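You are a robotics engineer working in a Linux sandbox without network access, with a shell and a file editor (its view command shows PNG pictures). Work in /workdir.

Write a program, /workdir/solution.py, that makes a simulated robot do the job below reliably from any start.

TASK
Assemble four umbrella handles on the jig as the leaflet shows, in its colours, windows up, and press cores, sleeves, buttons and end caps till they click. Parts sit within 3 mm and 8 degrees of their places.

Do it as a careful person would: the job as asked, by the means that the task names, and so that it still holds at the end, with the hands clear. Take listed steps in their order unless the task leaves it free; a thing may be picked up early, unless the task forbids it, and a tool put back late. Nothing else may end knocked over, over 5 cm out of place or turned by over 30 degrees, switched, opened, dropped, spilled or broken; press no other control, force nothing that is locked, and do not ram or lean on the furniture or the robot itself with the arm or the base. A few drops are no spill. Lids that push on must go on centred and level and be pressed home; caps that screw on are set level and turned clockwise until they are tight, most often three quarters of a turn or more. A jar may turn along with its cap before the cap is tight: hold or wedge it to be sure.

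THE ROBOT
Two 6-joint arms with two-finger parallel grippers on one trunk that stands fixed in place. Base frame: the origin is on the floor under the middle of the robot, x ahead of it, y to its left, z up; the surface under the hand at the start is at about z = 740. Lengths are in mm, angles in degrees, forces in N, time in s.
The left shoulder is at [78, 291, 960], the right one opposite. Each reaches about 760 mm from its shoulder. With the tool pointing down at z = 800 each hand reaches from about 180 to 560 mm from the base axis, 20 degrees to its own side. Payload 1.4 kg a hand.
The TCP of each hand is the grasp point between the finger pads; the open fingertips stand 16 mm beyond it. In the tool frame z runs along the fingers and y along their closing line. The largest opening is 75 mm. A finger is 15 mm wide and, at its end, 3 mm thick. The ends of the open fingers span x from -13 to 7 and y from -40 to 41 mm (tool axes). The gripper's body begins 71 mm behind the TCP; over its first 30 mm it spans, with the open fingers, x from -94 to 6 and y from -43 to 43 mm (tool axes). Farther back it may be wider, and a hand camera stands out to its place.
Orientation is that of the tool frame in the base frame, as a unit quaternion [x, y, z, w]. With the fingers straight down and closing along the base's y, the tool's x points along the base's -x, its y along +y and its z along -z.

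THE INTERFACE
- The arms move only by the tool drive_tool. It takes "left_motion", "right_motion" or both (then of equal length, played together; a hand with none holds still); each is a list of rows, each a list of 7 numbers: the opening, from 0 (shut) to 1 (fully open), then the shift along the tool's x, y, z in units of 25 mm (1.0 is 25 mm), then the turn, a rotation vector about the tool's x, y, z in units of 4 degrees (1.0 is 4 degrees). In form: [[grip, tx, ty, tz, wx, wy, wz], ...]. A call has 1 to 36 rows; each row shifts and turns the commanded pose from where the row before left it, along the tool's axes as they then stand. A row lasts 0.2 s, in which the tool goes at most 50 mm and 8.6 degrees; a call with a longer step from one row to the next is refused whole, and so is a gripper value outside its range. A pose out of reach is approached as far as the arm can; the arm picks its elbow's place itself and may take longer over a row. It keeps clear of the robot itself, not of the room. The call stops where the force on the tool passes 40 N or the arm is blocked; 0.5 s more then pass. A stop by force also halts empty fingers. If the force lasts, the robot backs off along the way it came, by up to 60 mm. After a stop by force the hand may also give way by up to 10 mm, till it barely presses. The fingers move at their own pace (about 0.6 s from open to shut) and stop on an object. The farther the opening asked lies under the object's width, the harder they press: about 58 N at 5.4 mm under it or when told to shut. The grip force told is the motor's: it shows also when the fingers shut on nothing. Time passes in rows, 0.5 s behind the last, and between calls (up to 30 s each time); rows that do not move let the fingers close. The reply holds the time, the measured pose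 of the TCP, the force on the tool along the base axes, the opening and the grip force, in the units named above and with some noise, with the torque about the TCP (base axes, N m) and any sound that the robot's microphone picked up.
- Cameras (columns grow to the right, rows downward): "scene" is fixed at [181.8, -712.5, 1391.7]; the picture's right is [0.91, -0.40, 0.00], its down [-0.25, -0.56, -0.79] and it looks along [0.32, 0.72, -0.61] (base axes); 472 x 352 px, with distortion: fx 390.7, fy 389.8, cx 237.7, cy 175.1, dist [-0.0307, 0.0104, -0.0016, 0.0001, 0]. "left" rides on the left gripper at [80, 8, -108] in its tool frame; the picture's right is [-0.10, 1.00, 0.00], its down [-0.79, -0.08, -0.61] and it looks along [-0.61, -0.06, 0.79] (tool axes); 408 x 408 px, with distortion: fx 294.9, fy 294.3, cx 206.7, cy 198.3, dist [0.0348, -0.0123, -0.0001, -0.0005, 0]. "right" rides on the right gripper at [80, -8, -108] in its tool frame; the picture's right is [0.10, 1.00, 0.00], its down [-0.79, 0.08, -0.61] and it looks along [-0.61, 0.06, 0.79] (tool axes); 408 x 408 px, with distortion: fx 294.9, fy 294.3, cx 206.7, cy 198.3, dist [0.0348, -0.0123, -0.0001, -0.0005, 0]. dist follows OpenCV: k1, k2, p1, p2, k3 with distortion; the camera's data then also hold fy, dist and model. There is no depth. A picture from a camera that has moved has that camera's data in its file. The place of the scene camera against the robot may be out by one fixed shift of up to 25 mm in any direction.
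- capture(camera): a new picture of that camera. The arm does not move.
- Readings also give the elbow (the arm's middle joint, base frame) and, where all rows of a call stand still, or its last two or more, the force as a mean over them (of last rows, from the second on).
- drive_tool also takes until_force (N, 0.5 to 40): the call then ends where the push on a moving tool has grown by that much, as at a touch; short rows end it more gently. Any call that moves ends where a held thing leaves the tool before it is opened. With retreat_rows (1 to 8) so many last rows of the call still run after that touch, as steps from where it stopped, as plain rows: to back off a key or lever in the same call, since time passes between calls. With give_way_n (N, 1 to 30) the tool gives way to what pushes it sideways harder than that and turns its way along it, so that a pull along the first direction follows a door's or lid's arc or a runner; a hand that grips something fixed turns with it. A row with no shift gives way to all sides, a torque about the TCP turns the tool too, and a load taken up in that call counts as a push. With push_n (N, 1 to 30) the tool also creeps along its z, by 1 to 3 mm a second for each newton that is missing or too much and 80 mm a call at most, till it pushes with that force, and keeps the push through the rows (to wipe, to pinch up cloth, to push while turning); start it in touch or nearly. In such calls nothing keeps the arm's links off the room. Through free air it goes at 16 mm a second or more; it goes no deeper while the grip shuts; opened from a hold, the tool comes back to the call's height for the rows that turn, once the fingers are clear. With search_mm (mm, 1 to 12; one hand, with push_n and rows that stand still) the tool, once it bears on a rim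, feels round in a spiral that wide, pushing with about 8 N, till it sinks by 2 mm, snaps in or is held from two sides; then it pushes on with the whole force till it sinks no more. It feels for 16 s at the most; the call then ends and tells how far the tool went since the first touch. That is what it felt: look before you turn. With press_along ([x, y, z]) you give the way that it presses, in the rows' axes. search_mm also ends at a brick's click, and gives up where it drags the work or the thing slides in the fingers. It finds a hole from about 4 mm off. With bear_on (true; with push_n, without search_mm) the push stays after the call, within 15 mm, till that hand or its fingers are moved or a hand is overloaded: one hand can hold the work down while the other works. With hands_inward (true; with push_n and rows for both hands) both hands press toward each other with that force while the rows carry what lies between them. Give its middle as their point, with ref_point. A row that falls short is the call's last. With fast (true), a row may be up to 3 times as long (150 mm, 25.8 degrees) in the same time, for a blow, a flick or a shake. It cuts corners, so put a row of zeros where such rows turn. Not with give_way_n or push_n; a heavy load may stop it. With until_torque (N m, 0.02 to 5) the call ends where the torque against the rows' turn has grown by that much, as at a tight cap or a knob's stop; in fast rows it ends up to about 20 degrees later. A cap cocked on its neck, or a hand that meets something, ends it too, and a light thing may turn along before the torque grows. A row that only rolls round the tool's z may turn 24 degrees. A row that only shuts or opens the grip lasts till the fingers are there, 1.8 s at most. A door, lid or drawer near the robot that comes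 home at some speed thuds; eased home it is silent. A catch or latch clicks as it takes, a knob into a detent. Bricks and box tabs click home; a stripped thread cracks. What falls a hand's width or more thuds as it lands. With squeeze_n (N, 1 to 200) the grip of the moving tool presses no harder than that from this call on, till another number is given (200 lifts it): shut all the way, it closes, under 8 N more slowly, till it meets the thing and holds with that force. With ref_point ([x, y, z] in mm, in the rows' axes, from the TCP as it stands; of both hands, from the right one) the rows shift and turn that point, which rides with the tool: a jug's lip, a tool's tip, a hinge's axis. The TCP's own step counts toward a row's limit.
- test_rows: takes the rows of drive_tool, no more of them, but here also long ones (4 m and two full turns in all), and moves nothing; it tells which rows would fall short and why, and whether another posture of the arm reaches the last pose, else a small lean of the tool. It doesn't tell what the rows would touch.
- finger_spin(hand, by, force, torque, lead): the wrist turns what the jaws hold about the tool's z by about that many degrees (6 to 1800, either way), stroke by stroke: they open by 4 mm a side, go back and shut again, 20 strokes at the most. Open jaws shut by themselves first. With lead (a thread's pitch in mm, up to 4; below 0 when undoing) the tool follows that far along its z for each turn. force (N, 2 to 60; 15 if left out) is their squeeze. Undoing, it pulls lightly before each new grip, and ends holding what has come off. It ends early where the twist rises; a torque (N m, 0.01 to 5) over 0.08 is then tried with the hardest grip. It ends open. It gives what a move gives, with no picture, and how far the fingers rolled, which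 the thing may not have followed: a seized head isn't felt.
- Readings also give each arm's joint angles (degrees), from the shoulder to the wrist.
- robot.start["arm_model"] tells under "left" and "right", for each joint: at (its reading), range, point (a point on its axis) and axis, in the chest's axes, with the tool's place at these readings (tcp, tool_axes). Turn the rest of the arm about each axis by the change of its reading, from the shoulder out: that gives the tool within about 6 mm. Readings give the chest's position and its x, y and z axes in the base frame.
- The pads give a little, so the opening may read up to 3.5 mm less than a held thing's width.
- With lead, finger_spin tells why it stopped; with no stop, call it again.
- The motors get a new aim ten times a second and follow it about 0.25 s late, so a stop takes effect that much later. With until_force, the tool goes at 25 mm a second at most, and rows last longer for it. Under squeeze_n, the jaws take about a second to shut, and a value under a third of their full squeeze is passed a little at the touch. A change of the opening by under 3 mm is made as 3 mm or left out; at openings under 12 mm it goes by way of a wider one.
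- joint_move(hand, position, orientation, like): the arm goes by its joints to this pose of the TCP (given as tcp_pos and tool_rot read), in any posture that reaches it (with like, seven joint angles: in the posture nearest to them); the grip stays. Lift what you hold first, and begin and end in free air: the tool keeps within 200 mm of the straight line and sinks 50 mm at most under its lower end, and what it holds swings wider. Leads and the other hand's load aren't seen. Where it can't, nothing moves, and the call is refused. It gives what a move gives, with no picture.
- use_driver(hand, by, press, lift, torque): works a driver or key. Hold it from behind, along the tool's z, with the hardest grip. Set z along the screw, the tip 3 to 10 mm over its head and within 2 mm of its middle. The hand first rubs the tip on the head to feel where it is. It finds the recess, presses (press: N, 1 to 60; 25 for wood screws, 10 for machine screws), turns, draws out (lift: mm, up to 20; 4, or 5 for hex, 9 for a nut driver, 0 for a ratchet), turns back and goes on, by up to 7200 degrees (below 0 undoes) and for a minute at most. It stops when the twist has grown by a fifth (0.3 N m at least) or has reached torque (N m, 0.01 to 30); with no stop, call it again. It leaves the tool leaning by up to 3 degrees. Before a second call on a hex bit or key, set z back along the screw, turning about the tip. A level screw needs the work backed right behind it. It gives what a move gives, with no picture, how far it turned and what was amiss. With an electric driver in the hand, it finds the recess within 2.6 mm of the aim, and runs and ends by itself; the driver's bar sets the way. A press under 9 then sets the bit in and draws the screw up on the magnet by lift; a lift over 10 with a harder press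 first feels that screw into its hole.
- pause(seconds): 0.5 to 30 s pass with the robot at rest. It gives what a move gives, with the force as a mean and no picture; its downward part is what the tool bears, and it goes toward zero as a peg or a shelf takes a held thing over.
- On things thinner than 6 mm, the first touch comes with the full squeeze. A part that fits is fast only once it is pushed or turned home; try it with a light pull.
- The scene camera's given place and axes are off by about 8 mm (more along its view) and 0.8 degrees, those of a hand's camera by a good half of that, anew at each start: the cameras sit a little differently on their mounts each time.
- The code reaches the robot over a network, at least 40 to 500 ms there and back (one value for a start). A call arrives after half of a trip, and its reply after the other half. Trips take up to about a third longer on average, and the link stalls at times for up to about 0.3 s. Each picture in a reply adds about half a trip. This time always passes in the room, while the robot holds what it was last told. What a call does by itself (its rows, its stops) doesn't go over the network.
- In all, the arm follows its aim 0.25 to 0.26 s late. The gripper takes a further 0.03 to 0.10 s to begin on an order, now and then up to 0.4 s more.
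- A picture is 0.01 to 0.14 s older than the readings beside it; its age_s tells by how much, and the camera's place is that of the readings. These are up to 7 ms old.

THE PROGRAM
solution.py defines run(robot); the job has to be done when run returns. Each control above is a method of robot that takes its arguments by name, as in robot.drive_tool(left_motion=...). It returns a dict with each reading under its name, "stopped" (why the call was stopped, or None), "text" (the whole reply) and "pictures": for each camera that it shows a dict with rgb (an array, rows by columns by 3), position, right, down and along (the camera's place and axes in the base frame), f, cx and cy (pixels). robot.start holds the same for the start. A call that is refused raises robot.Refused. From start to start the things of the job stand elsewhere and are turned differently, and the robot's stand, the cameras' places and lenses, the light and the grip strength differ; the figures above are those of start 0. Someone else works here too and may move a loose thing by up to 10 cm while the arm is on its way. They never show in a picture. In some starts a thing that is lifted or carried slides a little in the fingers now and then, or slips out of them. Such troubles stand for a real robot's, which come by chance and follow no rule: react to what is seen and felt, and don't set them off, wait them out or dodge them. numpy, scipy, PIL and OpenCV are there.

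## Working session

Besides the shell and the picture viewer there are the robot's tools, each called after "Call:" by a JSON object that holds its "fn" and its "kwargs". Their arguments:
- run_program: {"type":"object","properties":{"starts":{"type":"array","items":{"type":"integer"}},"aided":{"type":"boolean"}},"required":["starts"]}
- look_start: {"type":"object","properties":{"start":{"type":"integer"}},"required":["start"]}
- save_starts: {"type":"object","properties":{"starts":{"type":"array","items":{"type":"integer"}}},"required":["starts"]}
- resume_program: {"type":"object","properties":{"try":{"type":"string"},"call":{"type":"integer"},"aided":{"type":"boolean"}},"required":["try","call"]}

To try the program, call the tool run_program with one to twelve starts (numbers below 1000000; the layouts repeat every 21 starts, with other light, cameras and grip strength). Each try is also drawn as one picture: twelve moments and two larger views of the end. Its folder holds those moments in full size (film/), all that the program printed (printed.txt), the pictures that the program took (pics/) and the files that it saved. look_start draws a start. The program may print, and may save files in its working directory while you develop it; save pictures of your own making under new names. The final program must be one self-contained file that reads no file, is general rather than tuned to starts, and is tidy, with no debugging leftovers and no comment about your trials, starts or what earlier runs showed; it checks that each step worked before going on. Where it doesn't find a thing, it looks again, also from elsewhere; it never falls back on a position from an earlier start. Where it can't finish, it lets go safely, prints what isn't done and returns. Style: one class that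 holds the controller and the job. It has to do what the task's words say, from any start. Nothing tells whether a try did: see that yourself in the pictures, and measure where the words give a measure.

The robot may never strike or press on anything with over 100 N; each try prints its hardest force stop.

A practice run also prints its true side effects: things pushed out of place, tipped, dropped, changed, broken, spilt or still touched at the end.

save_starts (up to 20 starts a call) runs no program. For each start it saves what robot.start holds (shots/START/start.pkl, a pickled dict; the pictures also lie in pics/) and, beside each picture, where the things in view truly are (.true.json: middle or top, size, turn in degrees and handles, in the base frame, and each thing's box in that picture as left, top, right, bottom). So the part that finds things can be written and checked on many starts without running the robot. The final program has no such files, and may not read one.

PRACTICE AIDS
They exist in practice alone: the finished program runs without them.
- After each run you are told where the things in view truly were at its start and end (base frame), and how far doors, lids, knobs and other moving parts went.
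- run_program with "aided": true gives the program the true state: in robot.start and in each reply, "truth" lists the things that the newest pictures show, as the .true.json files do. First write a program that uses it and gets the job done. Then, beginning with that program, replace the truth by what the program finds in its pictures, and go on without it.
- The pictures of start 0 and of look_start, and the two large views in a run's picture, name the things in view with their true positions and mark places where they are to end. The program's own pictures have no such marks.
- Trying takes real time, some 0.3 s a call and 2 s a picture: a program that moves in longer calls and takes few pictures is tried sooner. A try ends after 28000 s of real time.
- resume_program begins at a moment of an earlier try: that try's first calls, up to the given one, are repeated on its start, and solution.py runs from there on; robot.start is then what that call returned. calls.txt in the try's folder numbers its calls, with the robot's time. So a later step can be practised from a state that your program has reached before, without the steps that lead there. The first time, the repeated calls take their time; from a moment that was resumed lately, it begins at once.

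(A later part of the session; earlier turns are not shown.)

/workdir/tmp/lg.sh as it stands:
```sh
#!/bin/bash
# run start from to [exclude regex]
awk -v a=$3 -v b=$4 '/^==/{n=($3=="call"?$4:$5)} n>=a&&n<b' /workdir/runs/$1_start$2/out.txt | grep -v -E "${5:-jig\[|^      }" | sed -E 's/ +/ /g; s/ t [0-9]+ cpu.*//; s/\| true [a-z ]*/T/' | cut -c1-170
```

```bash
cd /workdir && grep -A24 "^STOCK call 7" runs/057_start50021/out.txt | cut -c1-200 | head -24; bash tmp/lg.sh 057 50021 587 820 'jig\[|grip\[|locate' | cut -c1-190 | head -110
```

```text
STOCK call 77 fixtures [[308.0, -238.0, 745.0], 'tray (451 -268 752) yaw 19 tilt 0', [451.0, 429.0, 745.0], [698.0, 520.0, 745.0], [690.0, 699.0, 880.0], [715.0, 55.0, 880.0]]
      black sleeve (280 246 769) yaw 4 tilt 1 s0.96
      blue sleeve (279 369 770) yaw 0 tilt 1 s1.05
      pink sleeve (279 310 770) yaw 1 tilt 1 s1.05
      teal sleeve (280 186 770) yaw 1 tilt 1 s1.08
      black core (307 -335 766) yaw -1 tilt 1 s0.93
      black core (307 -209 766) yaw -0 tilt 1 s0.91
      black core (307 -272 767) yaw -0 tilt 2 s0.90
      black core (304 -147 766) yaw -1 tilt 2 s0.89
      white cap (437 338 770) yaw -9 tilt 1 s0.97
      white cap (447 398 770) yaw -9 tilt 0 s0.96
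      white cap (456 460 770) yaw -8 tilt 0 s0.93
      white cap (465 520 770) yaw -10 tilt 3 s0.88
      beige catch (573 2 753) yaw -50 tilt 1 s0.97
      beige catch (437 109 760) yaw 121 tilt 0 s0.97
      beige catch (205 -165 753) yaw -126 tilt 2 s0.84
      beige catch (496 -202 746) yaw 26 tilt 75 s0.81
      red button (296 -412 744) yaw 125 tilt 3 s1.03
      white button (270 37 743) yaw -159 tilt 1 s0.87
      black button (298 -52 744) yaw -82 tilt 2 s0.90
      yellow button (250 -218 744) yaw -127 tilt 1 s0.95
FIND_ALL True
== clear  call 77 t 153 cpu 15 MB 309
   jig[79] True [ 0.4   0.54 -0.04 -0.08  0.06 -0.01]
== sleeve 0 call 587
 inspect[587+5] black sleeve (280 246 769) yaw 4 tilt 1 s0.96 -> (281 245 770) yaw 1 tilt 2 s0.81 T(281 247 770) yaw -179.0 tilt 90
 pick[592] left cost 0.6 w 39.3 open 53.3 [-7.6 0. 7. 0. -0. 0. ] tool [2. 1. 1.]
 settle 0.47 in 2 
 mount[603]
 settle 3.32 in 4 [-0.83 0.11 1.56 -0.59 -1.45 -0.09]
 settle 1.21 in 4 
 slide 31.5 (-0.0 0.9) r[0.6 1.6 0.1] -> 31.1 (0.5 -0.9) r[ 1.2 2.9 -0.1]
 nudge (2.2, 1.3) 31.3 (1.0 -0.9) r[1.2 2.9 0.1]
 settle 0.89 in 4 
 slide 32.5 (0.2 1.7) r[-0.8 -0.1 -0.1] -> 30.7 (0.1 -2.2) r[-0.5 0.9 -0.4]
 nudge (2.2, 1.3) 31.0 (1.2 -4.7) r[-0.3 1.2 -0.4]
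 settle 0.82 in 3 
 slide 33.0 (-0.1 3.1) r[ 0.2 0.5 -0. ] -> 29.9 (-0.7 -0.2) r[ 0.5 1.4 -0.4]
 nudge (2.2, 1.3) 26.2 (0.1 0.4) r[ 0.8 0.4 -0.2]
 entered[636] [0. 1.]
 slide 26.2 (0.1 0.4) r[ 0.8 0.4 -0.2] -> 26.1 (0.2 0.1) r[ 0.7 1.5 -0.1]
 nudge (2.5, 1.5) 26.2 (0.9 -0.1) r[0.6 1.6 0. ]
 slide 26.2 (0.9 -0.1) r[0.6 1.6 0. ] -> 30.7 (-0.1 3.7) r[-0.3 0.1 0.1]
 slide 30.7 (-0.1 3.7) r[-0.3 0.1 0.1] -> 23.4 (1.2 2.1) r[0.4 0.8 0.1]
 slide 23.4 (1.2 2.1) r[0.4 0.8 0.1] -> 19.3 (0.5 1.3) r[ 0.2 0.6 -0.1]
 slide 19.3 (0.5 1.3) r[ 0.2 0.6 -0.1] -> 15.9 (0.2 1.1) r[ 0.3 0.8 -0.2]
 slide 15.9 (0.2 1.1) r[ 0.3 0.8 -0.2] -> 13.3 (0.8 0.8) r[ 0.2 1. -0. ]
 slide 13.3 (0.8 0.8) r[ 0.2 1. -0. ] -> 8.6 (0.5 1.3) r[0.1 0.7 0. ]
 slide 8.6 (0.5 1.3) r[0.1 0.7 0. ] -> 5.3 (1.6 0.8) r[0.2 1. 0.1]
 slide 5.3 (1.6 0.8) r[0.2 1. 0.1] -> 1.9 (1.0 0.1) r[0.3 1.1 0.1]
 [650] REPLY heard: snap
 press[651] True of 20.6 [ 1.57 -1.53 0.13]
 MOUNTED sleeve 0 clicks 5
== sleeve 1 call 654
 inspect[654+4] blue sleeve (279 369 770) yaw 0 tilt 1 s1.05 -> (279 371 770) yaw 0 tilt 5 s1.04 T(279 371 771) yaw 91.0 tilt 90
 pick[658] left cost 0.7 w 39.3 open 53.3 [-7.6 0. 7. 0. -0. 0. ] tool [-5. 1. 0.]
 settle 0.73 in 4 
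 mount[671]
 [674] REPLY heard: thud
 settle 0.92 in 1 
 settle 0.58 in 0 
 slide 32.2 (0.2 1.0) r[ 0.3 0.1 -0. ] -> 26.5 (0.2 1.5) r[ 0.2 -0. 0.1]
 entered[681] [0. 0.75]
 slide 26.5 (0.2 1.5) r[ 0.2 -0. 0.1] -> 25.3 (0.1 1.2) r[ 0.3 1.3 -0.2]
 nudge (2.5, 1.5) 20.2 (0.2 1.2) r[ 0.2 0.2 -0.1]
 slide 20.2 (0.2 1.2) r[ 0.2 0.2 -0.1] -> 20.1 (0.4 1.1) r[0.1 1.5 0.1]
 nudge (2.5, 1.5) 19.9 (0.6 0.8) r[ 0.1 1.5 -0. ]
 slide 19.9 (0.6 0.8) r[ 0.1 1.5 -0. ] -> 21.1 (-0.6 1.0) r[-0.4 0. 0.1]
 slide 21.1 (-0.6 1.0) r[-0.4 0. 0.1] -> 19.9 (0.6 1.2) r[ 0.4 1.2 -0.2]
 nudge (3.0, 3.0) 19.7 (0.3 1.2) r[ 0.3 1.1 -0.2]
 slide 19.7 (0.3 1.2) r[ 0.3 1.1 -0.2] -> 21.9 (-0.7 0.9) r[ 0.1 -0.4 0. ]
 slide 21.9 (-0.7 0.9) r[ 0.1 -0.4 0. ] -> 20.9 (0.5 1.4) r[ 0.1 1.2 -0.1]
 nudge (3.5, 4.5) 3.5 (-0.4 0.7) r[-0.5 -2.4 0.5]
 [696] REPLY heard: snap
 press[697] True of 22.0 [ 4.45 1.4 -0.21]
 MOUNTED sleeve 1 clicks 6
== sleeve 2 call 700
 inspect[700+4] pink sleeve (279 310 770) yaw 1 tilt 1 s1.05 -> (280 309 770) yaw -0 tilt 5 s0.99 T(279 309 771) yaw 91.0 tilt 90
 pick[704] left cost 0.7 w 39.3 open 53.3 [-7.6 0. 7. 0. -0. 0. ] tool [-5. 1. -0.]
 settle 0.94 in 3 
 mount[716]
 settle 2.75 in 4 [-0.52 0.59 -1.23 0.53 0.06 -0.04]
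 settle 0.22 in 2 
 slide 32.0 (-0.0 0.8) r[-0.3 0. -0.1] -> 25.2 (1.3 0.9) r[-0.3 0. -0. ]
 entered[731] [0. 0.75]
 slide 25.2 (1.3 0.9) r[-0.3 0. -0. ] -> 20.8 (0.5 1.2) r[ 0.4 0.8 -0.3]
 slide 20.8 (0.5 1.2) r[ 0.4 0.8 -0.3] -> 20.2 (0.5 1.1) r[ 0.7 1.2 -0.5]
 nudge (2.5, 1.5) 20.2 (0.5 1.0) r[ 0.7 1.2 -0.5]
 slide 20.2 (0.5 1.0) r[ 0.7 1.2 -0.5] -> 20.9 (0.1 0.6) r[ 0. -0.2 -0.1]
 slide 20.9 (0.1 0.6) r[ 0. -0.2 -0.1] -> 16.1 (0.6 1.2) r[0.2 0.6 0. ]
 slide 16.1 (0.6 1.2) r[0.2 0.6 0. ] -> 10.4 (0.9 1.1) r[ 0.4 0.6 -0.3]
 slide 10.4 (0.9 1.1) r[ 0.4 0.6 -0.3] -> 4.8 (1.1 1.1) r[ 0.4 0.6 -0. ]
 slide 4.8 (1.1 1.1) r[ 0.4 0.6 -0. ] -> 2.2 (0.9 1.0) r[ 0.5 0.7 -0.3]
 [745] REPLY heard: snap
 press[746] True of 24.2 [ 2.91 -0.62 -0.62]
 MOUNTED sleeve 2 clicks 7
== sleeve 3 call 749
 inspect[749+12] teal sleeve (280 186 770) yaw 1 tilt 1 s1.08 -> NONE | no truth near
== sleeve 3 call 761
STOCK call 814 fixtures [[281.0, 278.0, 745.0], [310.0, -238.0, 745.0], 'tray (452 -268 751) yaw 19 tilt 1', [451.0, 430.0, 745.0], [699.0, 529.0, 745.0], [689.0, 697.0, 
 white cap (437 338 769) yaw -9 tilt 2 s0.94
 white cap (447 399 770) yaw -9 tilt 1 s0.93
 white cap (456 460 770) yaw -9 tilt 1 s0.92
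 white cap (466 520 770) yaw -8 tilt 1 s0.87
 red button (297 -413 744) yaw -53 tilt 4 s1.03
 white button (272 36 744) yaw -159 tilt 2 s0.89
 black button (298 -50 744) yaw 100 tilt 2 s0.92
 yellow button (250 -219 744) yaw -127 tilt 3 s0.79
== sleeve 3 call 814
STOCK call 867 fixtures [[281.0, 278.0, 745.0], [310.0, -238.0, 745.0], 'tray (452 -268 751) yaw 19 tilt 1', [451.0, 430.0, 745.0], [698.0, 522.0, 745.0], [685.0, 694.0, 
 white cap (437 339 770) yaw -10 tilt 1 s0.98
 white cap (446 400 770) yaw -8 tilt 0 s0.97
 white cap (466 522 770) yaw -8 tilt 0 s0.91
 white cap (456 461 770) yaw -9 tilt 1 s0.90
 red button (297 -413 744) yaw -58 tilt 3 s1.01
 white button (272 37 744) yaw -162 tilt 2 s0.86
 black button (298 -51 744) yaw -81 tilt 3 s0.98
 yellow button (250 -219 744) yaw 51 tilt 1 s0.98
```

View /workdir/runs/057_start50021/film.png

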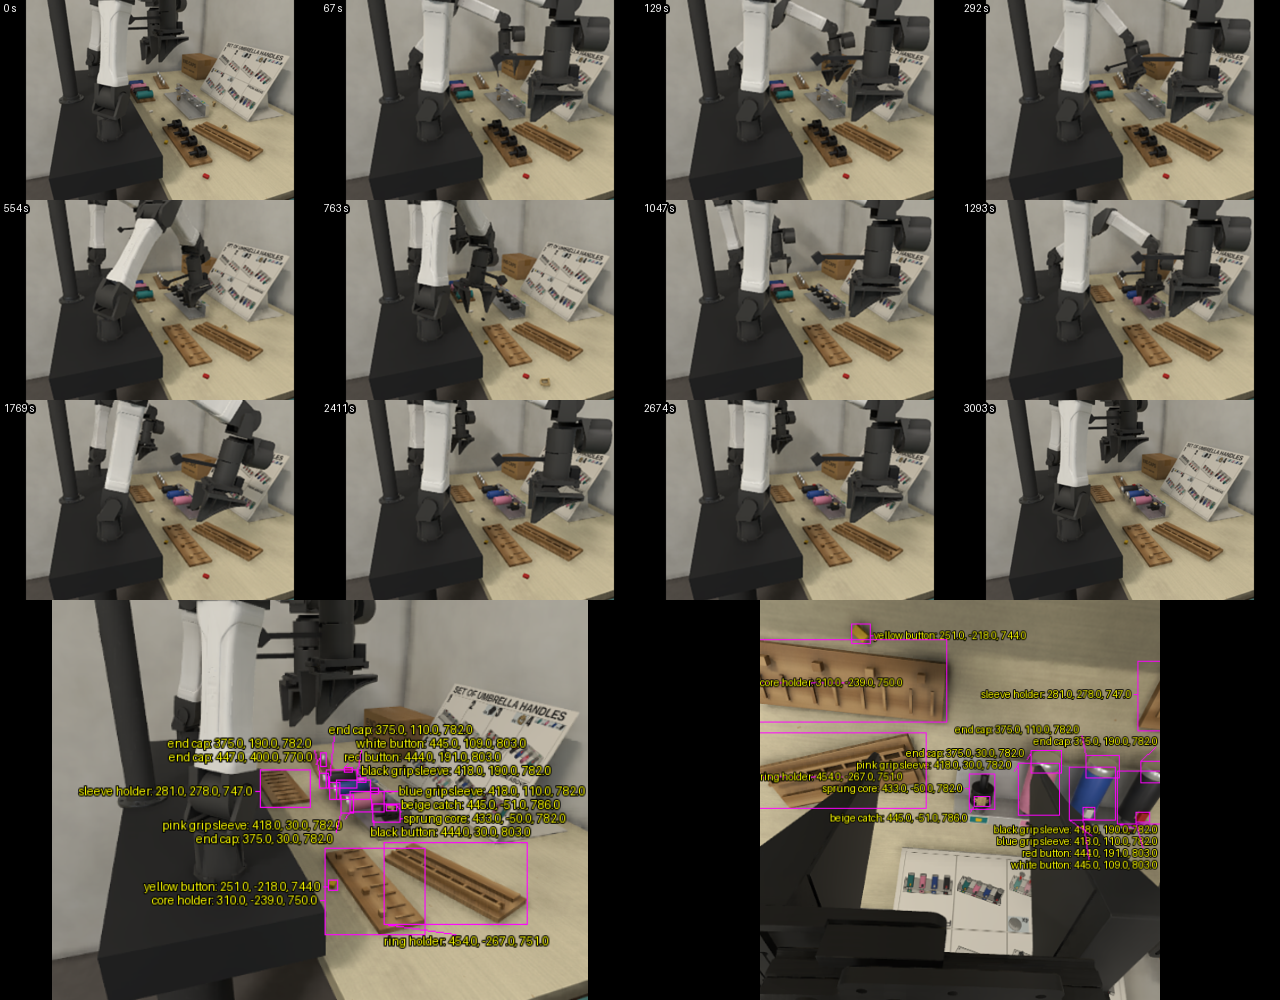

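```bash
cd /workdir && bash tmp/lg.sh 057 50010 713 886 'jig\[|locate|slide|nudge' | cut -c1-190 | head -70;  bash tmp/lg.sh 057 50021 394 478 'jig\[|locate|slide|nudge' | cut -c1-210 | head -40
```

```text
== sleeve 3 call 713
 inspect[713+4] teal sleeve (313 215 769) yaw 4 tilt 2 s1.11 -> (330 217 769) yaw 3 tilt 1 s0.83 T(329 216 770) yaw -87.0 tilt 90
 pick[717] left cost 0.0 w 39.3 open 53.3 [ -8.9 0. 6.1 0. -12. 0. ] tool [ 1. -12. 3.]
 settle 0.89 in 2 
 ROLL 53.999999999999986
 grip[728] gap 38.8 Q 0.42 [ 0.14 0.17 0.87 54.07 -1.04 0.55] SLID
 mount[728]
Trying again: the sleeve sits askew in the fingers
 in mount < fit_part < persist call 728
 settle 0.91 in 0 
== sleeve 3 call 738
 inspect[738+4] teal sleeve (388 466 761) yaw 105 tilt 17 s0.83 -> (400 475 768) yaw -76 tilt 3 s0.72 T(403 472 760) yaw 15.0 tilt 90
 pick[742] left cost 0.4 w 39.3 open 53.3 [-8.3 0. 6.6 0. -6. 0. ] tool [ -6. -7. -76.]
 settle 0.71 in 1 
 ROLL 54.000000000000014
 grip[752] gap 38.8 Q 0.38 [ 1.25 -0.07 0.46 53.97 -0.14 0.23] SLID
 mount[752]
Trying again: the sleeve sits askew in the fingers
 in mount < fit_part < persist call 752
 settle 0.81 in 0 
== sleeve 3 call 762
 inspect[762+4] teal sleeve (405 480 758) yaw -75 tilt 52 s0.72 -> (405 474 766) yaw 104 tilt 2 s0.73 T(405 474 760) yaw 15.0 tilt 90
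 pick[766] left cost 0.0 w 39.3 open 53.3 [ -8.9 0. 6.1 0. -12. 0. ] tool [ 12. -11. 104.]
 settle 1.76 in 6 
 ROLL 45.0
 grip[781] gap 38.8 Q 0.39 [-1.04 0.16 0.76 44.86 0.36 -0.64] SLID
 mount[781]
Trying again: the sleeve sits askew in the fingers
 in mount < fit_part < persist call 781
 settle 0.35 in 0 
== sleeve 3 call 791
 inspect[791+4] teal sleeve (406 475 760) yaw 105 tilt 43 s0.73 -> (405 482 758) yaw -75 tilt 79 s0.90 T(405 476 760) yaw 15.0 tilt 90
 stage? teal sleeve (405 482 758) yaw -75 tilt 79 s0.90 direct None
 pick[795] left cost 3.3 w 39.3 open 53.3 [ -0.4 -6.6 2.4 -0. 103.2 -147.4] tool [ 6. 9. 104.]
 settle 0.71 in 3 
 grip[807] gap 39.1 Q 0.41 [ 1.54 -0.77 0.07 -0.01 0.62 -1.25] 
 settle 0.31 in 1 
 STAGED teal sleeve (278 87 761) yaw 75 tilt 41 s0.90 call 815
== sleeve 3 call 815
 inspect[815+4] teal sleeve (278 87 761) yaw 75 tilt 41 s0.90 -> (286 85 759) yaw 75 tilt 171 s0.87 T(286 92 761) yaw 165.0 tilt 90
 stage? teal sleeve (286 85 759) yaw 75 tilt 171 s0.87 direct None
 pick[819] left cost 2.9 w 39.3 open 53.3 [ 0.3 2.3 -6.2 1.6 171.4 30.2] tool [ -14. 5. -104.]
 settle 0.61 in 3 
 grip[831] gap 39.5 Q 0.63 [ 0.53 0.2 -0.37 0. -0.15 -0.13] 
 settle 0.69 in 0 
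 STAGED teal sleeve (280 86 762) yaw -120 tilt 133 s0.87 call 837
== sleeve 3 call 837
 inspect[837+4] teal sleeve (280 86 762) yaw -120 tilt 133 s0.87 -> (264 88 760) yaw 60 tilt 29 s0.87 T(264 86 761) yaw -30.0 tilt 90
 pick[841] right cost 1.3 w 39.3 open 53.3 [ -8.9 2.1 5.7 -19.9 -11.9 2.1] tool [15. -6. 59.]
 settle 1.09 in 6 
 grip[857] gap 39.5 Q 0.65 [-0.59 -0.53 -1.88 -1.16 -0.16 0.59] 
 mount[857]
 grip[859] gap 39.5 Q 0.64 [-0.65 -0.5 -1.52 -1.17 -0.73 0.54] 
 grip[862] gap 39.5 Q 0.67 [-0.88 -0.36 -1.32 -0.86 -0.55 0.47] 
 grip[864] gap 39.5 Q 0.67 [-1.04 -0.29 -1.08 -0.95 -0.23 0.29] 
 settle 0.32 in 3 
 grip[868] gap 39.5 Q 0.67 [-0.91 -0.36 -1.21 -0.93 -0.4 0.42] 
 settle 0.71 in 1 
 entered[871] [0. 0.75]
 [881] REPLY heard: snap
 press[882] True of 26.3 [ 2.62 -0.14 -0.58]
 MOUNTED sleeve 3 clicks 8
== button 0 call 885
 inspect[885+4] red button (466 -412 744) yaw 137 tilt 4 s0.99 -> (467 -411 743) yaw 131 tilt 2 s0.90 T(468 -412 744) yaw -46.0 tilt 0
 stage? red button (467 -411 743) yaw 131 tilt 2 s0.90 direct None
 pick[889] right cost 0.1 w 11.2 open 25.2 [ -0.8 0. 17.1 0. -10. 0. ] tool [ -5. -8. -49.]
 settle 0.94 in 2 
 grip[900] gap 10.3 Q 0.76 [-0.02 -0.06 -0.44 0.01 0.54 0.14] 
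 settle 0.84 in 0 
 STAGED red button (305 7 745) yaw 60 tilt 0 s0.90 call 906
== catch 2 call 394
 inspect[394+5] beige catch (496 -202 746) yaw 26 tilt 75 s0.81 -> (497 -201 746) yaw 26 tilt 77 s0.79 T(498 -201 746) yaw -151.0 tilt 77
 stage? beige catch (497 -201 746) yaw 26 tilt 77 s0.79 direct None
 pick[399] right cost 6.6 w 22.5 open 36.5 [-12.1 0. 3.1 0. -78. 0. ] tool [-0. -1. 27.]
 settle 2.63 in 6 [-2.45 -0.33 -1.26 -0.84 0.35 0.5 ]
 grip[414] gap 21.8 Q 0.60 [ 0.53 -0.06 -0.37 0.18 0.67 0.34] 
 settle 0.74 in 0 
 STAGED beige catch (331 -451 748) yaw -33 tilt 77 s0.79 call 420
== catch 2 call 420
 inspect[420+4] beige catch (205 -165 753) yaw -126 tilt 2 s0.84 -> (208 -164 753) yaw -127 tilt 2 s0.63 T(206 -164 753) yaw -126.0 tilt 0
 stage? beige catch (208 -164 753) yaw -127 tilt 2 s0.63 direct None
 pick[424] right cost 0.2 w 17.2 open 31.2 [ 0. 6.3 17.8 -28.2 28.2 86.8] tool [ 12. 37. -35.]
 [425] REPLY right hand out of reach, approached as far as the arm can: row 12 (row 12: the arm would meet the robot's body; short by 5.0 mm and 5.0 degrees)
Trying again: the arm met something on its way
 in steer < move < travel < pick < shift_aside < fit_part < persist call 425
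== catch 2 call 427
 inspect[427+6] beige catch (208 -164 753) yaw -127 tilt 2 s0.63 -> (205 -164 753) yaw -127 tilt 2 s0.84 T(206 -164 753) yaw -126.0 tilt 0
 stage? beige catch (205 -164 753) yaw -127 tilt 2 s0.84 direct None
 pick[433] right cost 4.3 w 17.2 open 31.2 [ 0. 4.3 21.7 -14.1 14.1 89.2] tool [ 4. 18. -37.]
Trying again: the catch is not where it was seen
 in pick < shift_aside < fit_part < persist call 436
== catch 2 call 438
 [441] REPLY right hand out of reach, approached as far as the arm can: row 12 (row 12: the arm would meet the robot's body; short by 3.0 mm and 6.0 degrees)
Trying again: the arm met something on its way
 in steer < move < travel < look_at < find_again < inspect < fit_part < persist call 441
== catch 2 call 443
 inspect[443+13] beige catch (205 -164 753) yaw -127 tilt 2 s0.84 -> (215 -99 746) yaw -122 tilt 77 s0.74 T(215 -99 746) yaw -122.0 tilt 77
 stage? beige catch (215 -99 746) yaw -122 tilt 77 s0.74 direct None
 pick[456] right cost 3.7 w 22.5 open 36.5 [ 9.7 -0. 11.5 64.5 -0. 168. ] tool [-17. 32. 56.]
 settle 0.31 in 4 
 grip[471] gap 21.8 Q 0.58 [-0.35 0.09 -0.01 -0.43 -0.32 -0.04] 
 settle 0.83 in 0 
 STAGED beige catch (280 117 754) yaw -90 tilt 0 s0.74 call 477
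== catch 2 call 477
 inspect[477+4] beige catch (280 117 754) yaw -90 tilt 0 s0.74 -> (282 119 753) yaw -90 tilt 0 s0.87 T(281 118 753) yaw -90.0 tilt 0
 pick[481] left cost 0.0 w 22.5 open 36.5 [ -0.8 0. 15.8 0. -10. 0. ] tool [ -7. -8. -90.]
 settle 0.85 in 1 
 grip[492] gap 21.8 Q 0.63 [-0.12 0.1 0.07 -0.2 0.1 -0.14] 
 mount[492]
 grip[494] gap 21.8 Q 0.66 [-0.06 0.02 -0.06 -0.19 0.09 0.14] 
```

```bash
cd /workdir && grep -n "def distance" -A12 src/*.py | cut -d- -f3- | cut -c1-130; grep -n "def sleeve_shape" -A14 src/c_models.py; grep -n "def block" -A4 src/*.py; grep -n "def hand_points" -B12 -A6 src/c_models.py; grep -n "def angles" -A14 src/d_job.py
```

```text
src/b_vision.py:80:def distance(points, scene):
    """How far points are from the table and from a scene's solids."""
    flat = points.reshape(-1, 3).astype(np.float32)
    gaps = flat[:, 2] - TABLE
    close = (scene.bounds[:, 0] < flat.max(0) + 15).all(1) & (scene.bounds[:, 1] > flat.min(0) - 15).all(1)
    for planes, (low, high) in zip(scene.planes[close].astype(np.float32), scene.bounds[close]):
        near = ((flat > low - 15) & (flat < high + 15)).all(1)
        gaps[near] = np.minimum(gaps[near], (flat[near] @ planes[:, :3].T + planes[:, 3]).max(1))
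    return gaps.reshape(points.shape[:-1])


# ---------------------------------------------------------------------------------- pictures

58:def sleeve_shape():
59-    """A sleeve: a tube with the button's window on top, and a boss for the cap behind it."""
60-    front, back, tail, radius, brim, boss = 42., -35.6, -42., 18.85, 19.15, 8.55
61-    window_back, window_front, half = 17.25, 35.5, 6.8
62-    angle, sill = np.degrees(np.arcsin(half / radius)), np.sqrt(radius ** 2 - half ** 2)
63-    edges = [flanks((back + 2, 0, 0), (front - 1, 0, 0), 19.75, step=3.5), arc(front, 19.45),
64-             arc(back, brim, weight=.6), arc(tail, boss, count=20, weight=.6),
65-             flanks((tail, 0, 0), (back, 0, 0), boss, weight=.6)]
66-    window = [arc(x, radius, start=-.7 * angle, end=.7 * angle, count=8) for x in (window_back, window_front)]
67-    window += [line((window_back + 2, y, sill), (window_front - 2, y, sill), step=1.3) for y in (-half, half)]
68-    return marked(edges, window, [drum(back, front, brim), drum(tail, back, boss)])
69-
70-
71-def cap_shape():
72-    """An end cap: a thick disc."""
src/b_vision.py:37:def block(x0, x1, y0, y1, z0, z1):
src/b_vision.py-38-    """The corners of a box."""
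src/b_vision.py-39-    return np.array(list(product((x0, x1), (y0, y1), (z0, z1))), float)
src/b_vision.py-40-
src/b_vision.py-41-
src/b_vision.py:42:def block_edges(x0, x1, y0, y1, z0, z1, **options):
src/b_vision.py-43-    posts = [line((x, y, z0), (x, y, z1), **options) for x in (x0, x1) for y in (y0, y1)]
src/b_vision.py-44-    return np.vstack(posts + [rectangle(x0, x1, y0, y1, z, **options) for z in (z0, z1)])
src/b_vision.py-45-
src/b_vision.py-46-
--
src/h_handle.py:4:    def blockers(self, view, skip=None):
src/h_handle.py-5-        """The planes of the held part and of the loose things near the camera, in its frame."""
src/h_handle.py-6-        arm, planes = self.arms[view.hand], [np.zeros((0, 20, 4))]
src/h_handle.py-7-        for thing in self.loose():
src/h_handle.py-8-            pose = inv(arm.camera) @ arm.grip if thing is arm.held else inv(view.pose) @ thing.pose
132-SKIN = np.array([(x, side * y, z, side) for z, back, thick in FINGER_CUTS
133-                 for x in np.linspace(back, 6.2, 3 if z > 10 else 5) for side in (-1, 1) for y in (0, thick)]
134-                + list(product((-94, -69, -44, -19, 7), (-46, -23, 0, 23, 46), [-68], [0]))
135-                + list(product((-94, -44, 7), (-46, 46), [-101], [0]))
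136-                + list(product((-80, -8), (-32, 0, 32), (-135, -175), [0]))
137-                + [(x, y, z, 0) for x, z in ((62, -86), (96, -112), (112, -136), (35, -112))
138-                   for y in (-32, -11, 11, 32)], float)
139-LEANS = np.array([turn('z', yaw) @ turn('y', -pitch) @ turn('x', side) @ DOWN
140-                  for yaw in range(-120, 121, 10) for pitch in range(-18, 49, 6) for side in range(-36, 37, 9)])
141-PAD = shift(3.55, 0, -7)        # the tool's place from where its pads meet a round part
142-
143-
144:def hand_points(gap):
145-    """Points on the hand's skin, in the tool's frame; one set for each gap."""
146-    return SKIN[:, :3] + np.multiply.outer(gap / 2, SKIN[:, 3:] * (0, 1, 0))
147-
148-
149-def headroom(poses):
150-    """The greatest height of a table over which camera, gripper and fingertips have room at tool poses."""
116:    def angles(self, hand, poses):
117-        """The angles that the motors would read, but for their flex, at true tool poses; and the room to the limits."""
118-        errors = self.errors[self.arms[hand].span]
119-        base = base_of(hand) @ twist(errors[BASE]) @ inv(base_of(hand))
120-        links, room = inverse(hand, inv(base) @ poses @ inv(twist(errors[TOOL])))
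121-        return links - errors[OFFSET] - errors[PLAY] * self.kept(hand) - sag(links), room
122-
123-    @property
124-    def jig(self):
125-        return SEARCH_MIDDLE @ twist(self.errors[JIG])
126-
127-    def kept(self, hand):
128-        """The share of each joint's play that is still as it was at the hand's last picture."""
129-        arm = self.arms[hand]
130-        return np.exp(-np.maximum(np.abs(arm.joints - arm.anchor) - .08, 0) / SLACK_TRAVEL)
```

```bash
cd /workdir && wc -l src/*.py && cat src/g_plan.py
```

```text
   123 src/a_geom.py
   421 src/b_vision.py
   295 src/c_models.py
   357 src/d_job.py
   183 src/e_move.py
   302 src/f_find.py
   177 src/g_plan.py
   429 src/h_handle.py
   146 src/i_job.py
  2433 total

    # ------------------------------------------------------------------------------ choosing grasps

    def seat(self, kind, slot, back=0.):
        """The pose of a part in its handle, or so far back along its way in."""
        return self.jig @ shift(y=PEGS[slot]) @ shift(*(kind.seat - back * kind.way))

    def raised(self, hand, poses, *heights):
        """Tool poses on the way up from poses: square to the closing line, off the jig's wall, leaning for reach."""
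        x, y, z = np.moveaxis(apply(inv(self.jig) @ shift(-8), poses[..., :3, 3]), -1, 0)
        side = np.sign(x) * ((np.abs(x) < 55) & (np.abs(y) < 180) & (z < -5))
        closing, back = poses[..., :3, 1], -poses[..., :3, 2]
        ways = np.multiply.outer(side, (.2, 0, 0)) + (0, 0, 1)
        ways -= closing * (closing * ways).sum(-1, keepdims=True)
        hinges = np.cross(unit((poses - base_of(hand))[..., :3, 3] * (1, 1, 0)), (0, 0, 1))

        def lifted(height, lean):
            result = poses.copy()
            result[..., :3, :3] = Rotation.from_rotvec(hinges * lean * height / 800).as_matrix() @ poses[..., :3, :3]
            result[..., :3, 3] += height * ways / np.maximum(ways[..., 2:], .4)
            return result

        rooms = np.array([self.angles(hand, lifted(55, lean))[1] for lean in range(4)])
        straight = (rooms.max(0) < -1) | (side * back[..., 0] > .2)
        ways, leans = np.where(straight[..., None], back, ways), np.argmax(np.minimum(rooms, 8), 0) * ~straight
        return [lifted(height, leans[..., None]) for height in heights]

    def crowding(self, hand, poses, openings, scene):
        """The cost of how near to other things the hand comes at poses and on its way down to them."""
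        skins, worst = hand_points(np.broadcast_to(openings, len(poses))), np.full(len(poses), 9.)
        for stage in self.raised(hand, poses, 0, 11, 24, 37, 50):
            free = worst >= -2
            if free.any():
                points = skins[free] @ np.swapaxes(stage[free, :3, :3], 1, 2) + stage[free, None, :3, 3]
                gaps = distance(points, scene) - np.minimum(.05 * (16 - SKIN[:, 2]), 5)
                worst[free] = np.minimum(worst[free], gaps.min(1))
        return np.where(worst < -2, np.inf, .3 * np.maximum(0, 3.5 - worst) ** 2 + 6 * np.maximum(0, -worst))

    def awkwardness(self, hand, poses):
        """The cost of tool poses for an arm: near its limits, the trunk or the room's wall, or leaning sideways."""
        possible = (headroom(poses) >= TABLE) & (poses[..., 2, 2] < -.4) & (np.abs(poses[..., 2, 1]) < .62)
        costs, poses = np.full(possible.shape, np.inf), poses[possible]
        backed = [self.angles(hand, pose)[1] for pose in (poses, shift(z=45) @ poses, poses @ shift(z=-50))]
        room = np.minimum(backed[0], np.maximum(backed[1] + 4, backed[2] + 2))
        camera, body, wrist = poses @ (80, 0, -108, 1), poses @ (-38, 0, -53, 1), (poses @ (-44, 0, -240, 1))[:, :2]
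        forearm = wrist + 135 * unit(wrist - base_of(hand)[:2, 3])
        gaps = [norm(np.maximum(centre[:, [0, 2]] - TRUNK_EDGE, 0), axis=1) - radius
                for centre, radius in ((camera, 29), (body, 77))]
        gaps += [self.jig[1, 3] + TABLE_SIDE + 8 - y for y in (forearm[:, 1], camera[:, 1] + 45, body[:, 1] + 75)]
        gap = np.min(gaps + [norm(camera[:, :2] - base_of(hand)[:2, 3], axis=1) - 100], axis=0)
        cost = (np.maximum(14 - room, 0) / 8) ** 2 + (np.maximum(30 - gap, 0) / 10) ** 2 + (poses[:, 2, 1] / .33) ** 2
        costs[possible] = np.where((room < 1) | (gap < 8), np.inf, cost)
        return costs

    def distrust(self, poses):
        """The cost of tool poses that are like those of grasps which came to nothing."""
        misses = ((poses - failure)[:, :3] / (.4, .4, .4, 15) for failure in self.failures)
        return sum(8 * np.exp(-(miss ** 2).sum((1, 2))) for miss in misses)

    def blindness(self, hand, poses, place):
        """The cost of tool poses from which the jig's wall hides a place."""
        wall = self.work.planes[:1] @ inv(self.jig) @ shift(*place)
        return 2 * hidden((poses @ self.arms[hand].camera)[:, :3, 3] - place, wall, 0)

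    def weakness(self, hand, kind, grasps, seat):
        """The cost of the fitting grasps with which the wrist could hardly press a tight part home."""
        if grasps is not kind.fitting or not kind.tightness:
            return np.zeros(len(grasps.costs))
        axes, postures = self.axes(kind), self.angles(hand, seat @ grasps.poses)[0]
        pushes = np.array([self.strongest(hand, joints, axes, .3) @ axes[0] for joints in postures])
        return kind.tightness * np.maximum(0, 31 - pushes)

    def plan(self, thing, grasps, targets, extra=0.):
        """The cheapest of some grasps that takes a thing to one of the target poses, or None."""
        scene, best, limit = self.surroundings(thing), None, 60.
        for hand, symmetry in product(HANDS, grasps.symmetries[:thing.sides]):
            start = thing.pose @ symmetry
            poses = start @ grasps.poses
            costs = grasps.costs + self.awkwardness(hand, poses) + self.distrust(poses)
            costs += self.blindness(hand, poses, start[:3, 3]) + self.weakness(hand, thing.kind, grasps, targets[0])
            for batch in np.array_split(np.argsort(costs), len(costs) // 200 + 1):
                batch = batch[costs[batch] + np.min(extra) < limit]
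                if not len(batch):
                    break
                crowding = np.array([self.crowding(hand, poses[batch], grasps.widths[batch] + play, scene)
                                     + (14 - play) / 5 for play in (14, 8)])
                for cost, narrow, number in sorted(zip(costs[batch] + crowding.min(0), crowding.argmin(0), batch)):
                    if cost + np.min(extra) >= limit:
                        break
                    ends, width = targets @ grasps.poses[number], grasps.widths[number]
                    totals = cost + self.awkwardness(hand, ends) + extra
                    if totals.min() >= limit:
                        continue
                    rows = np.argsort(totals)[:3]
                    total = (totals[rows] + self.crowding(hand, shift(z=4) @ ends[rows], width + 8, scene)).min()
                    if total < limit:
                        limit = total - .1
                        best = Record(cost=total, hand=hand, symmetry=symmetry, start=start, width=width,
                                      grasp=grasps.poses[number], opening=width + 14 - 6 * narrow)
        return best

    def in_the_way(self, place, margin=0.):
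        """Whether a place is where the handles will be, or behind them."""
        x, y, _ = apply(inv(self.jig), place)
        return -122 - margin < x < 140 and abs(y) < 160 + margin

    def shortlist(self, thing, places, rest, grasps, goals, extra):
        """The best poses for a part that lies so at one of some places, with the cost of taking it on to a goal."""
        poses = np.array([shift(*place[:2], TABLE) @ turn('z', yaw) @ rest
                          for place in places for yaw in range(-180, 180, 15)])
        onward, luck = np.full(len(poses), 30.), self.chance.uniform(0, 2, len(poses))
        for hand in HANDS:
            costs, tools, widths = np.full(len(poses), 30.), poses.copy(), np.zeros(len(poses))
            own = grasps.costs + self.weakness(hand, thing.kind, grasps, goals[0])
            for symmetry in grasps.symmetries[:thing.sides or 4]:
                holds = rest @ symmetry @ grasps.poses
                steep = (holds[:, 2, 2] < -.62) & (np.abs(holds[:, 2, 1]) < .4)
                usable = np.flatnonzero(steep & (headroom(holds) > 1.5))
                ends = (self.awkwardness(hand, goals[:, None] @ grasps.poses[usable]) + extra[:, None]).min(0)
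                for cost, number in sorted(zip(own[usable] + ends, usable))[:6]:
                    if cost < costs.min() + 3:
                        starts = poses @ symmetry @ grasps.poses[number]
                        totals = cost + self.awkwardness(hand, starts)
                        better = totals < costs
                        costs[better], tools[better] = totals[better], starts[better]
                        widths[better] = grasps.widths[number]
            best = np.argsort(costs + luck)[:200]
            crowding = self.crowding(hand, tools[best], widths[best] + 14, self.surroundings(thing))
            onward[best] = np.minimum(onward[best], costs[best] + np.clip(crowding - crowding.min(initial=6), 0, 8))
        best = np.argsort(onward + luck)[:150]
        return poses[best], onward[best]

    def free_places(self, thing):
        """Places on the bare table that have room for a thing."""
        scene, need = self.surroundings(thing), 26 + .45 * np.sqrt(thing.kind.area[1])
        room = 3 * cv2.distanceTransform(np.pad(self.bare, 1), cv2.DIST_L2, 3)[1:-1, 1:-1]
        ring = need * np.vstack([arc(0, radius, count=12)[:, [1, 2, 0]] for radius in (.3, .65, 1)])
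        places = [place for place in CELLS[:150:9, ::9][room[:150:9, ::9] > .7 * need]
                  if place[1] < self.jig[1, 3] + TABLE_SIDE - 170 and not self.in_the_way(place, need - 15)
                  and distance(place + ring, scene).min() > 4]
        if not places:
            raise RuntimeError('there is no room on the table')
        return places

    def stopovers(self, thing, slot):
        """Poses on the table for a thing, and the cost of going on from each: upright ones, then ones as it lies now.

        A round part that has rolled is turned back by steps, and a button that lies upside down goes on its side first.
        """
        kind, places = thing.kind, self.free_places(thing)
        seat = self.seat(kind, slot, kind.short)
        poses, onward = self.shortlist(thing, places, kind.rests[0], kind.fitting, seat[None], np.zeros(1))
        targets = np.vstack([poses @ inv(kind.rests[0]) @ tilt for tilt in kind.tilts])
        extra = np.concatenate([onward] + [onward + 3] * (len(kind.tilts) - 1))
        rest = grounded(kind.shape, frame(thing.pose[:3, :3]))
        upright = max((rest @ symmetry)[2, 2] for symmetry in kind.grasps.symmetries[:thing.sides])
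        if kind.keyed and upright < .8:
            roll = np.degrees(np.arctan2(rest[2, 1], rest[2, 2]))
            return (poses @ turn('x', roll - 38 * np.sign(roll)), onward), None
        if kind.keyed or upright > .95:
            return (targets, extra), (poses @ turn('x', 180 * (rest[2, 2] < 0)), onward)
        if upright < -.9:
            side, tipped = (grounded(kind.shape, turn('x', angle)) for angle in (90, 110))
            targets, extra = self.shortlist(thing, places, side, kind.grasps, targets[::5], extra[::5])
            targets = targets @ inv(side) @ tipped
        poses, onward = self.shortlist(thing, places, rest, kind.grasps, targets[::5], extra[::5])
        return (np.vstack([targets, poses]), np.r_[extra, onward + 5]), (poses, onward + 5)

    def plan_stopover(self, thing, slot):
        """The best way to put a thing down elsewhere: a plan or None, with its targets and their costs."""
        square, rough = self.stopovers(thing, slot)
        options = [(self.plan(thing, thing.kind.grasps, *square), *square)]
        if not thing.kind.round and not (options[0][0] and options[0][0].cost < rough[1].min() + 9):
            turns = frame(thing.pose[:3, :3].T) @ LEANS @ twist(np.r_[0, 0, 0, self.chance.uniform(-3, 3, 3)])
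            grasps = grasp_set(rough_grasps(thing.kind.shape, turns), [np.eye(4)])
            options.append((self.plan(thing, grasps, *rough), *rough))
        return min(options, key=lambda option: option[0].cost if option[0] else np.inf)
```

```bash
cd /workdir && cat src/i_job.py
```

```text
    # ------------------------------------------------------------------------------ the job

    def shift_aside(self, thing, slot, direct=None):
        """Moves a thing to the bare table, unless taking it straight to the jig is easier; tells whether it did."""
        plan, targets, extra = self.plan_stopover(thing, slot)
        if direct and (plan is None or direct.cost < plan.cost + 4 + 5 * thing.moves):
            return False
        x, y, _ = apply(inv(self.jig), thing.pose[:3, 3])
        cramped = -135 < x < 60 and abs(y) < 175 and not thing.kind.keyed and not in_handle(thing)
        if cramped and (plan is None or plan.cost > 14 and thing.kind.round or plan.cost > 26 and x > 17):
            self.drag_out(thing, 24 if x > 8 else -45)
        elif plan is None:
            raise RuntimeError('no hand can take the ' + thing.kind.name)
        else:
            self.pick(thing, plan, False)
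            self.put_down(plan.hand, targets, extra)
            thing.moves += 1
        return True

    def give_back(self, hand):
        """Draws the held part out of its mate and puts it down; if it is gone, notes where to look for it."""
        arm = self.arms[hand]
        thing, slot = arm.held, min(range(4), key=lambda slot: norm(self.offset(hand, slot)[1]))
        left, aside = self.offset(hand, slot)
        at_seat = -10 < left < thing.kind.clear and norm(aside) < 35
        if self.set_fingers(hand, 0) < 4:
            pose, arm.held = self.tool(hand) @ arm.grip, None
            thing.pose = pose if at_seat else fallen(pose)
            if not thing.kind.round and norm(aside) < 35:
                thing.pose = frame(pose[:3, :3], self.seat(thing.kind, slot)[:3, 3])
        else:
            way_out = self.axes(thing.kind)[0] * at_seat * (left - thing.kind.clear)
            with suppress(RuntimeError):
                self.move(hand, [shift(*way_out) @ self.tool(hand)], .2)
            if at_seat and thing.kind.upset:
                arm.grip, thing.pose = arm.grip @ turn('z', 180), thing.pose @ turn('z', 180)
            self.put_down(hand, *self.stopovers(thing, slot)[0])
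        thing.kind.upset = thing.kind.name == 'cap'

    def recover(self):
        """Empties both hands and lifts them clear."""
        for hand, arm in self.arms.items():
            if arm.held:
                self.give_back(hand)
            self.lift_clear(hand)

    def release(self):
        """Lowers what a hand holds onto whatever is below it, and lets go of it there."""
        for hand, arm in self.arms.items():
            if arm.held:
                with suppress(*self.troubles):
                    self.move(hand, [shift(z=TABLE - self.lowest(hand, self.tool(hand))) @ self.tool(hand)], FEELING)
                with suppress(*self.troubles):
                    self.let_go(hand)

    def persist(self, step, tries):
        """Repeats a step till it reports that it is done, recovering after each trouble; tells whether it got done."""
        for _ in range(tries):
            try:
                if step():
                    return True
            except self.troubles as trouble:
                print('Trying again:', trouble)
                for remedy in (self.recover, self.recover, self.recover, self.release):
                    with suppress(*self.troubles):
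                        remedy()
                        break
        return False

    def complete(self):
        """Whether every part is on the jig or known to lie somewhere."""
        return not any(self.wanted(kind, colour) for kind in self.kinds.values() for colour in kind.colours)

    def find_all(self):
        """Surveys the table and looks closely at doubtful finds; tells whether nothing is missing."""
        self.survey()
        for thing in self.loose():
            if thing.score < .6:
                self.inspect(thing)
        return self.complete()

    def clear_jig(self):
        """Moves away the catches and buttons that the handles would cover or screen."""
        for thing in self.loose('catch') + self.loose('button'):
            if self.in_the_way(thing.pose[:3, 3]):
                if not self.inspect(thing):
                    self.find_all()
                    return False
                if self.in_the_way(thing.pose[:3, 3]):
                    nearest = np.argmin(np.abs(PEGS - apply(inv(self.jig), thing.pose[:3, 3])[1]))
                    self.shift_aside(thing, nearest if thing.kind.name == 'catch' else BUTTONS.index(thing.colour))
        return not any(self.in_the_way(thing.pose[:3, 3]) for thing in self.loose('catch') + self.loose('button'))

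    def fitted(self, kind, slot):
        return any(thing.kind is kind and thing.slot == slot for thing in self.things)

    def fit_part(self, kind, slot):
        """One go at getting a part onto the jig; tells whether it is there."""
        if self.fitted(kind, slot):
            return True
        target = self.seat(kind, slot, kind.short)[None]
        for thing in self.loose(kind.name, kind.colours[slot]):
            if not kind.round and norm((thing.pose - target[0])[:3, 3]) < 30:
                self.revisit(thing, slot)
                return self.fitted(kind, slot)
        if not self.loose(kind.name, kind.colours[slot]):
            self.survey()

        def effort(thing):
            plan = self.plan(thing, kind.fitting, target)
            return plan.cost if plan else 50 + norm((thing.pose - target[0])[:3, 3])

        things = self.loose(kind.name, kind.colours[slot])
        thing = min(things, key=effort, default=None)
        if thing and self.inspect(thing):
            plan = self.plan(thing, kind.fitting, target)
            if plan and plan.cost < 4 or not self.shift_aside(thing, slot, plan):
                self.pick(thing, plan, True)
                self.mount(plan.hand, slot)
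        return self.fitted(kind, slot)

    def withdraw(self):
        """Takes both hands back to where they began, high over the table."""
        for hand in HANDS:
            self.park(hand)
        for hand, arm in self.arms.items():
            self.travel(hand, arm.home)
        return True

    def assemble(self):
        """Does each step of the leaflet for all four handles before the next, and says what is left undone."""
        self.persist(self.find_all, 5)
        slots = range(4) if self.things else []
        for kind in self.kinds.values():
            if kind.name in ('core', 'sleeve'):
                self.persist(self.clear_jig, 20)
            slots = [slot for slot in slots if self.persist(partial(self.fit_part, kind, slot), 24)]
        self.persist(self.withdraw, 3)
        missing = [f'{kind.name} of handle {slot + 1}'
                   for kind in self.kinds.values() for slot in range(4) if not self.fitted(kind, slot)]
        print('Not done: ' + ', '.join(missing) if missing else 'All four handles are assembled.')


def run(robot):
    Assembler(robot).assemble()
```

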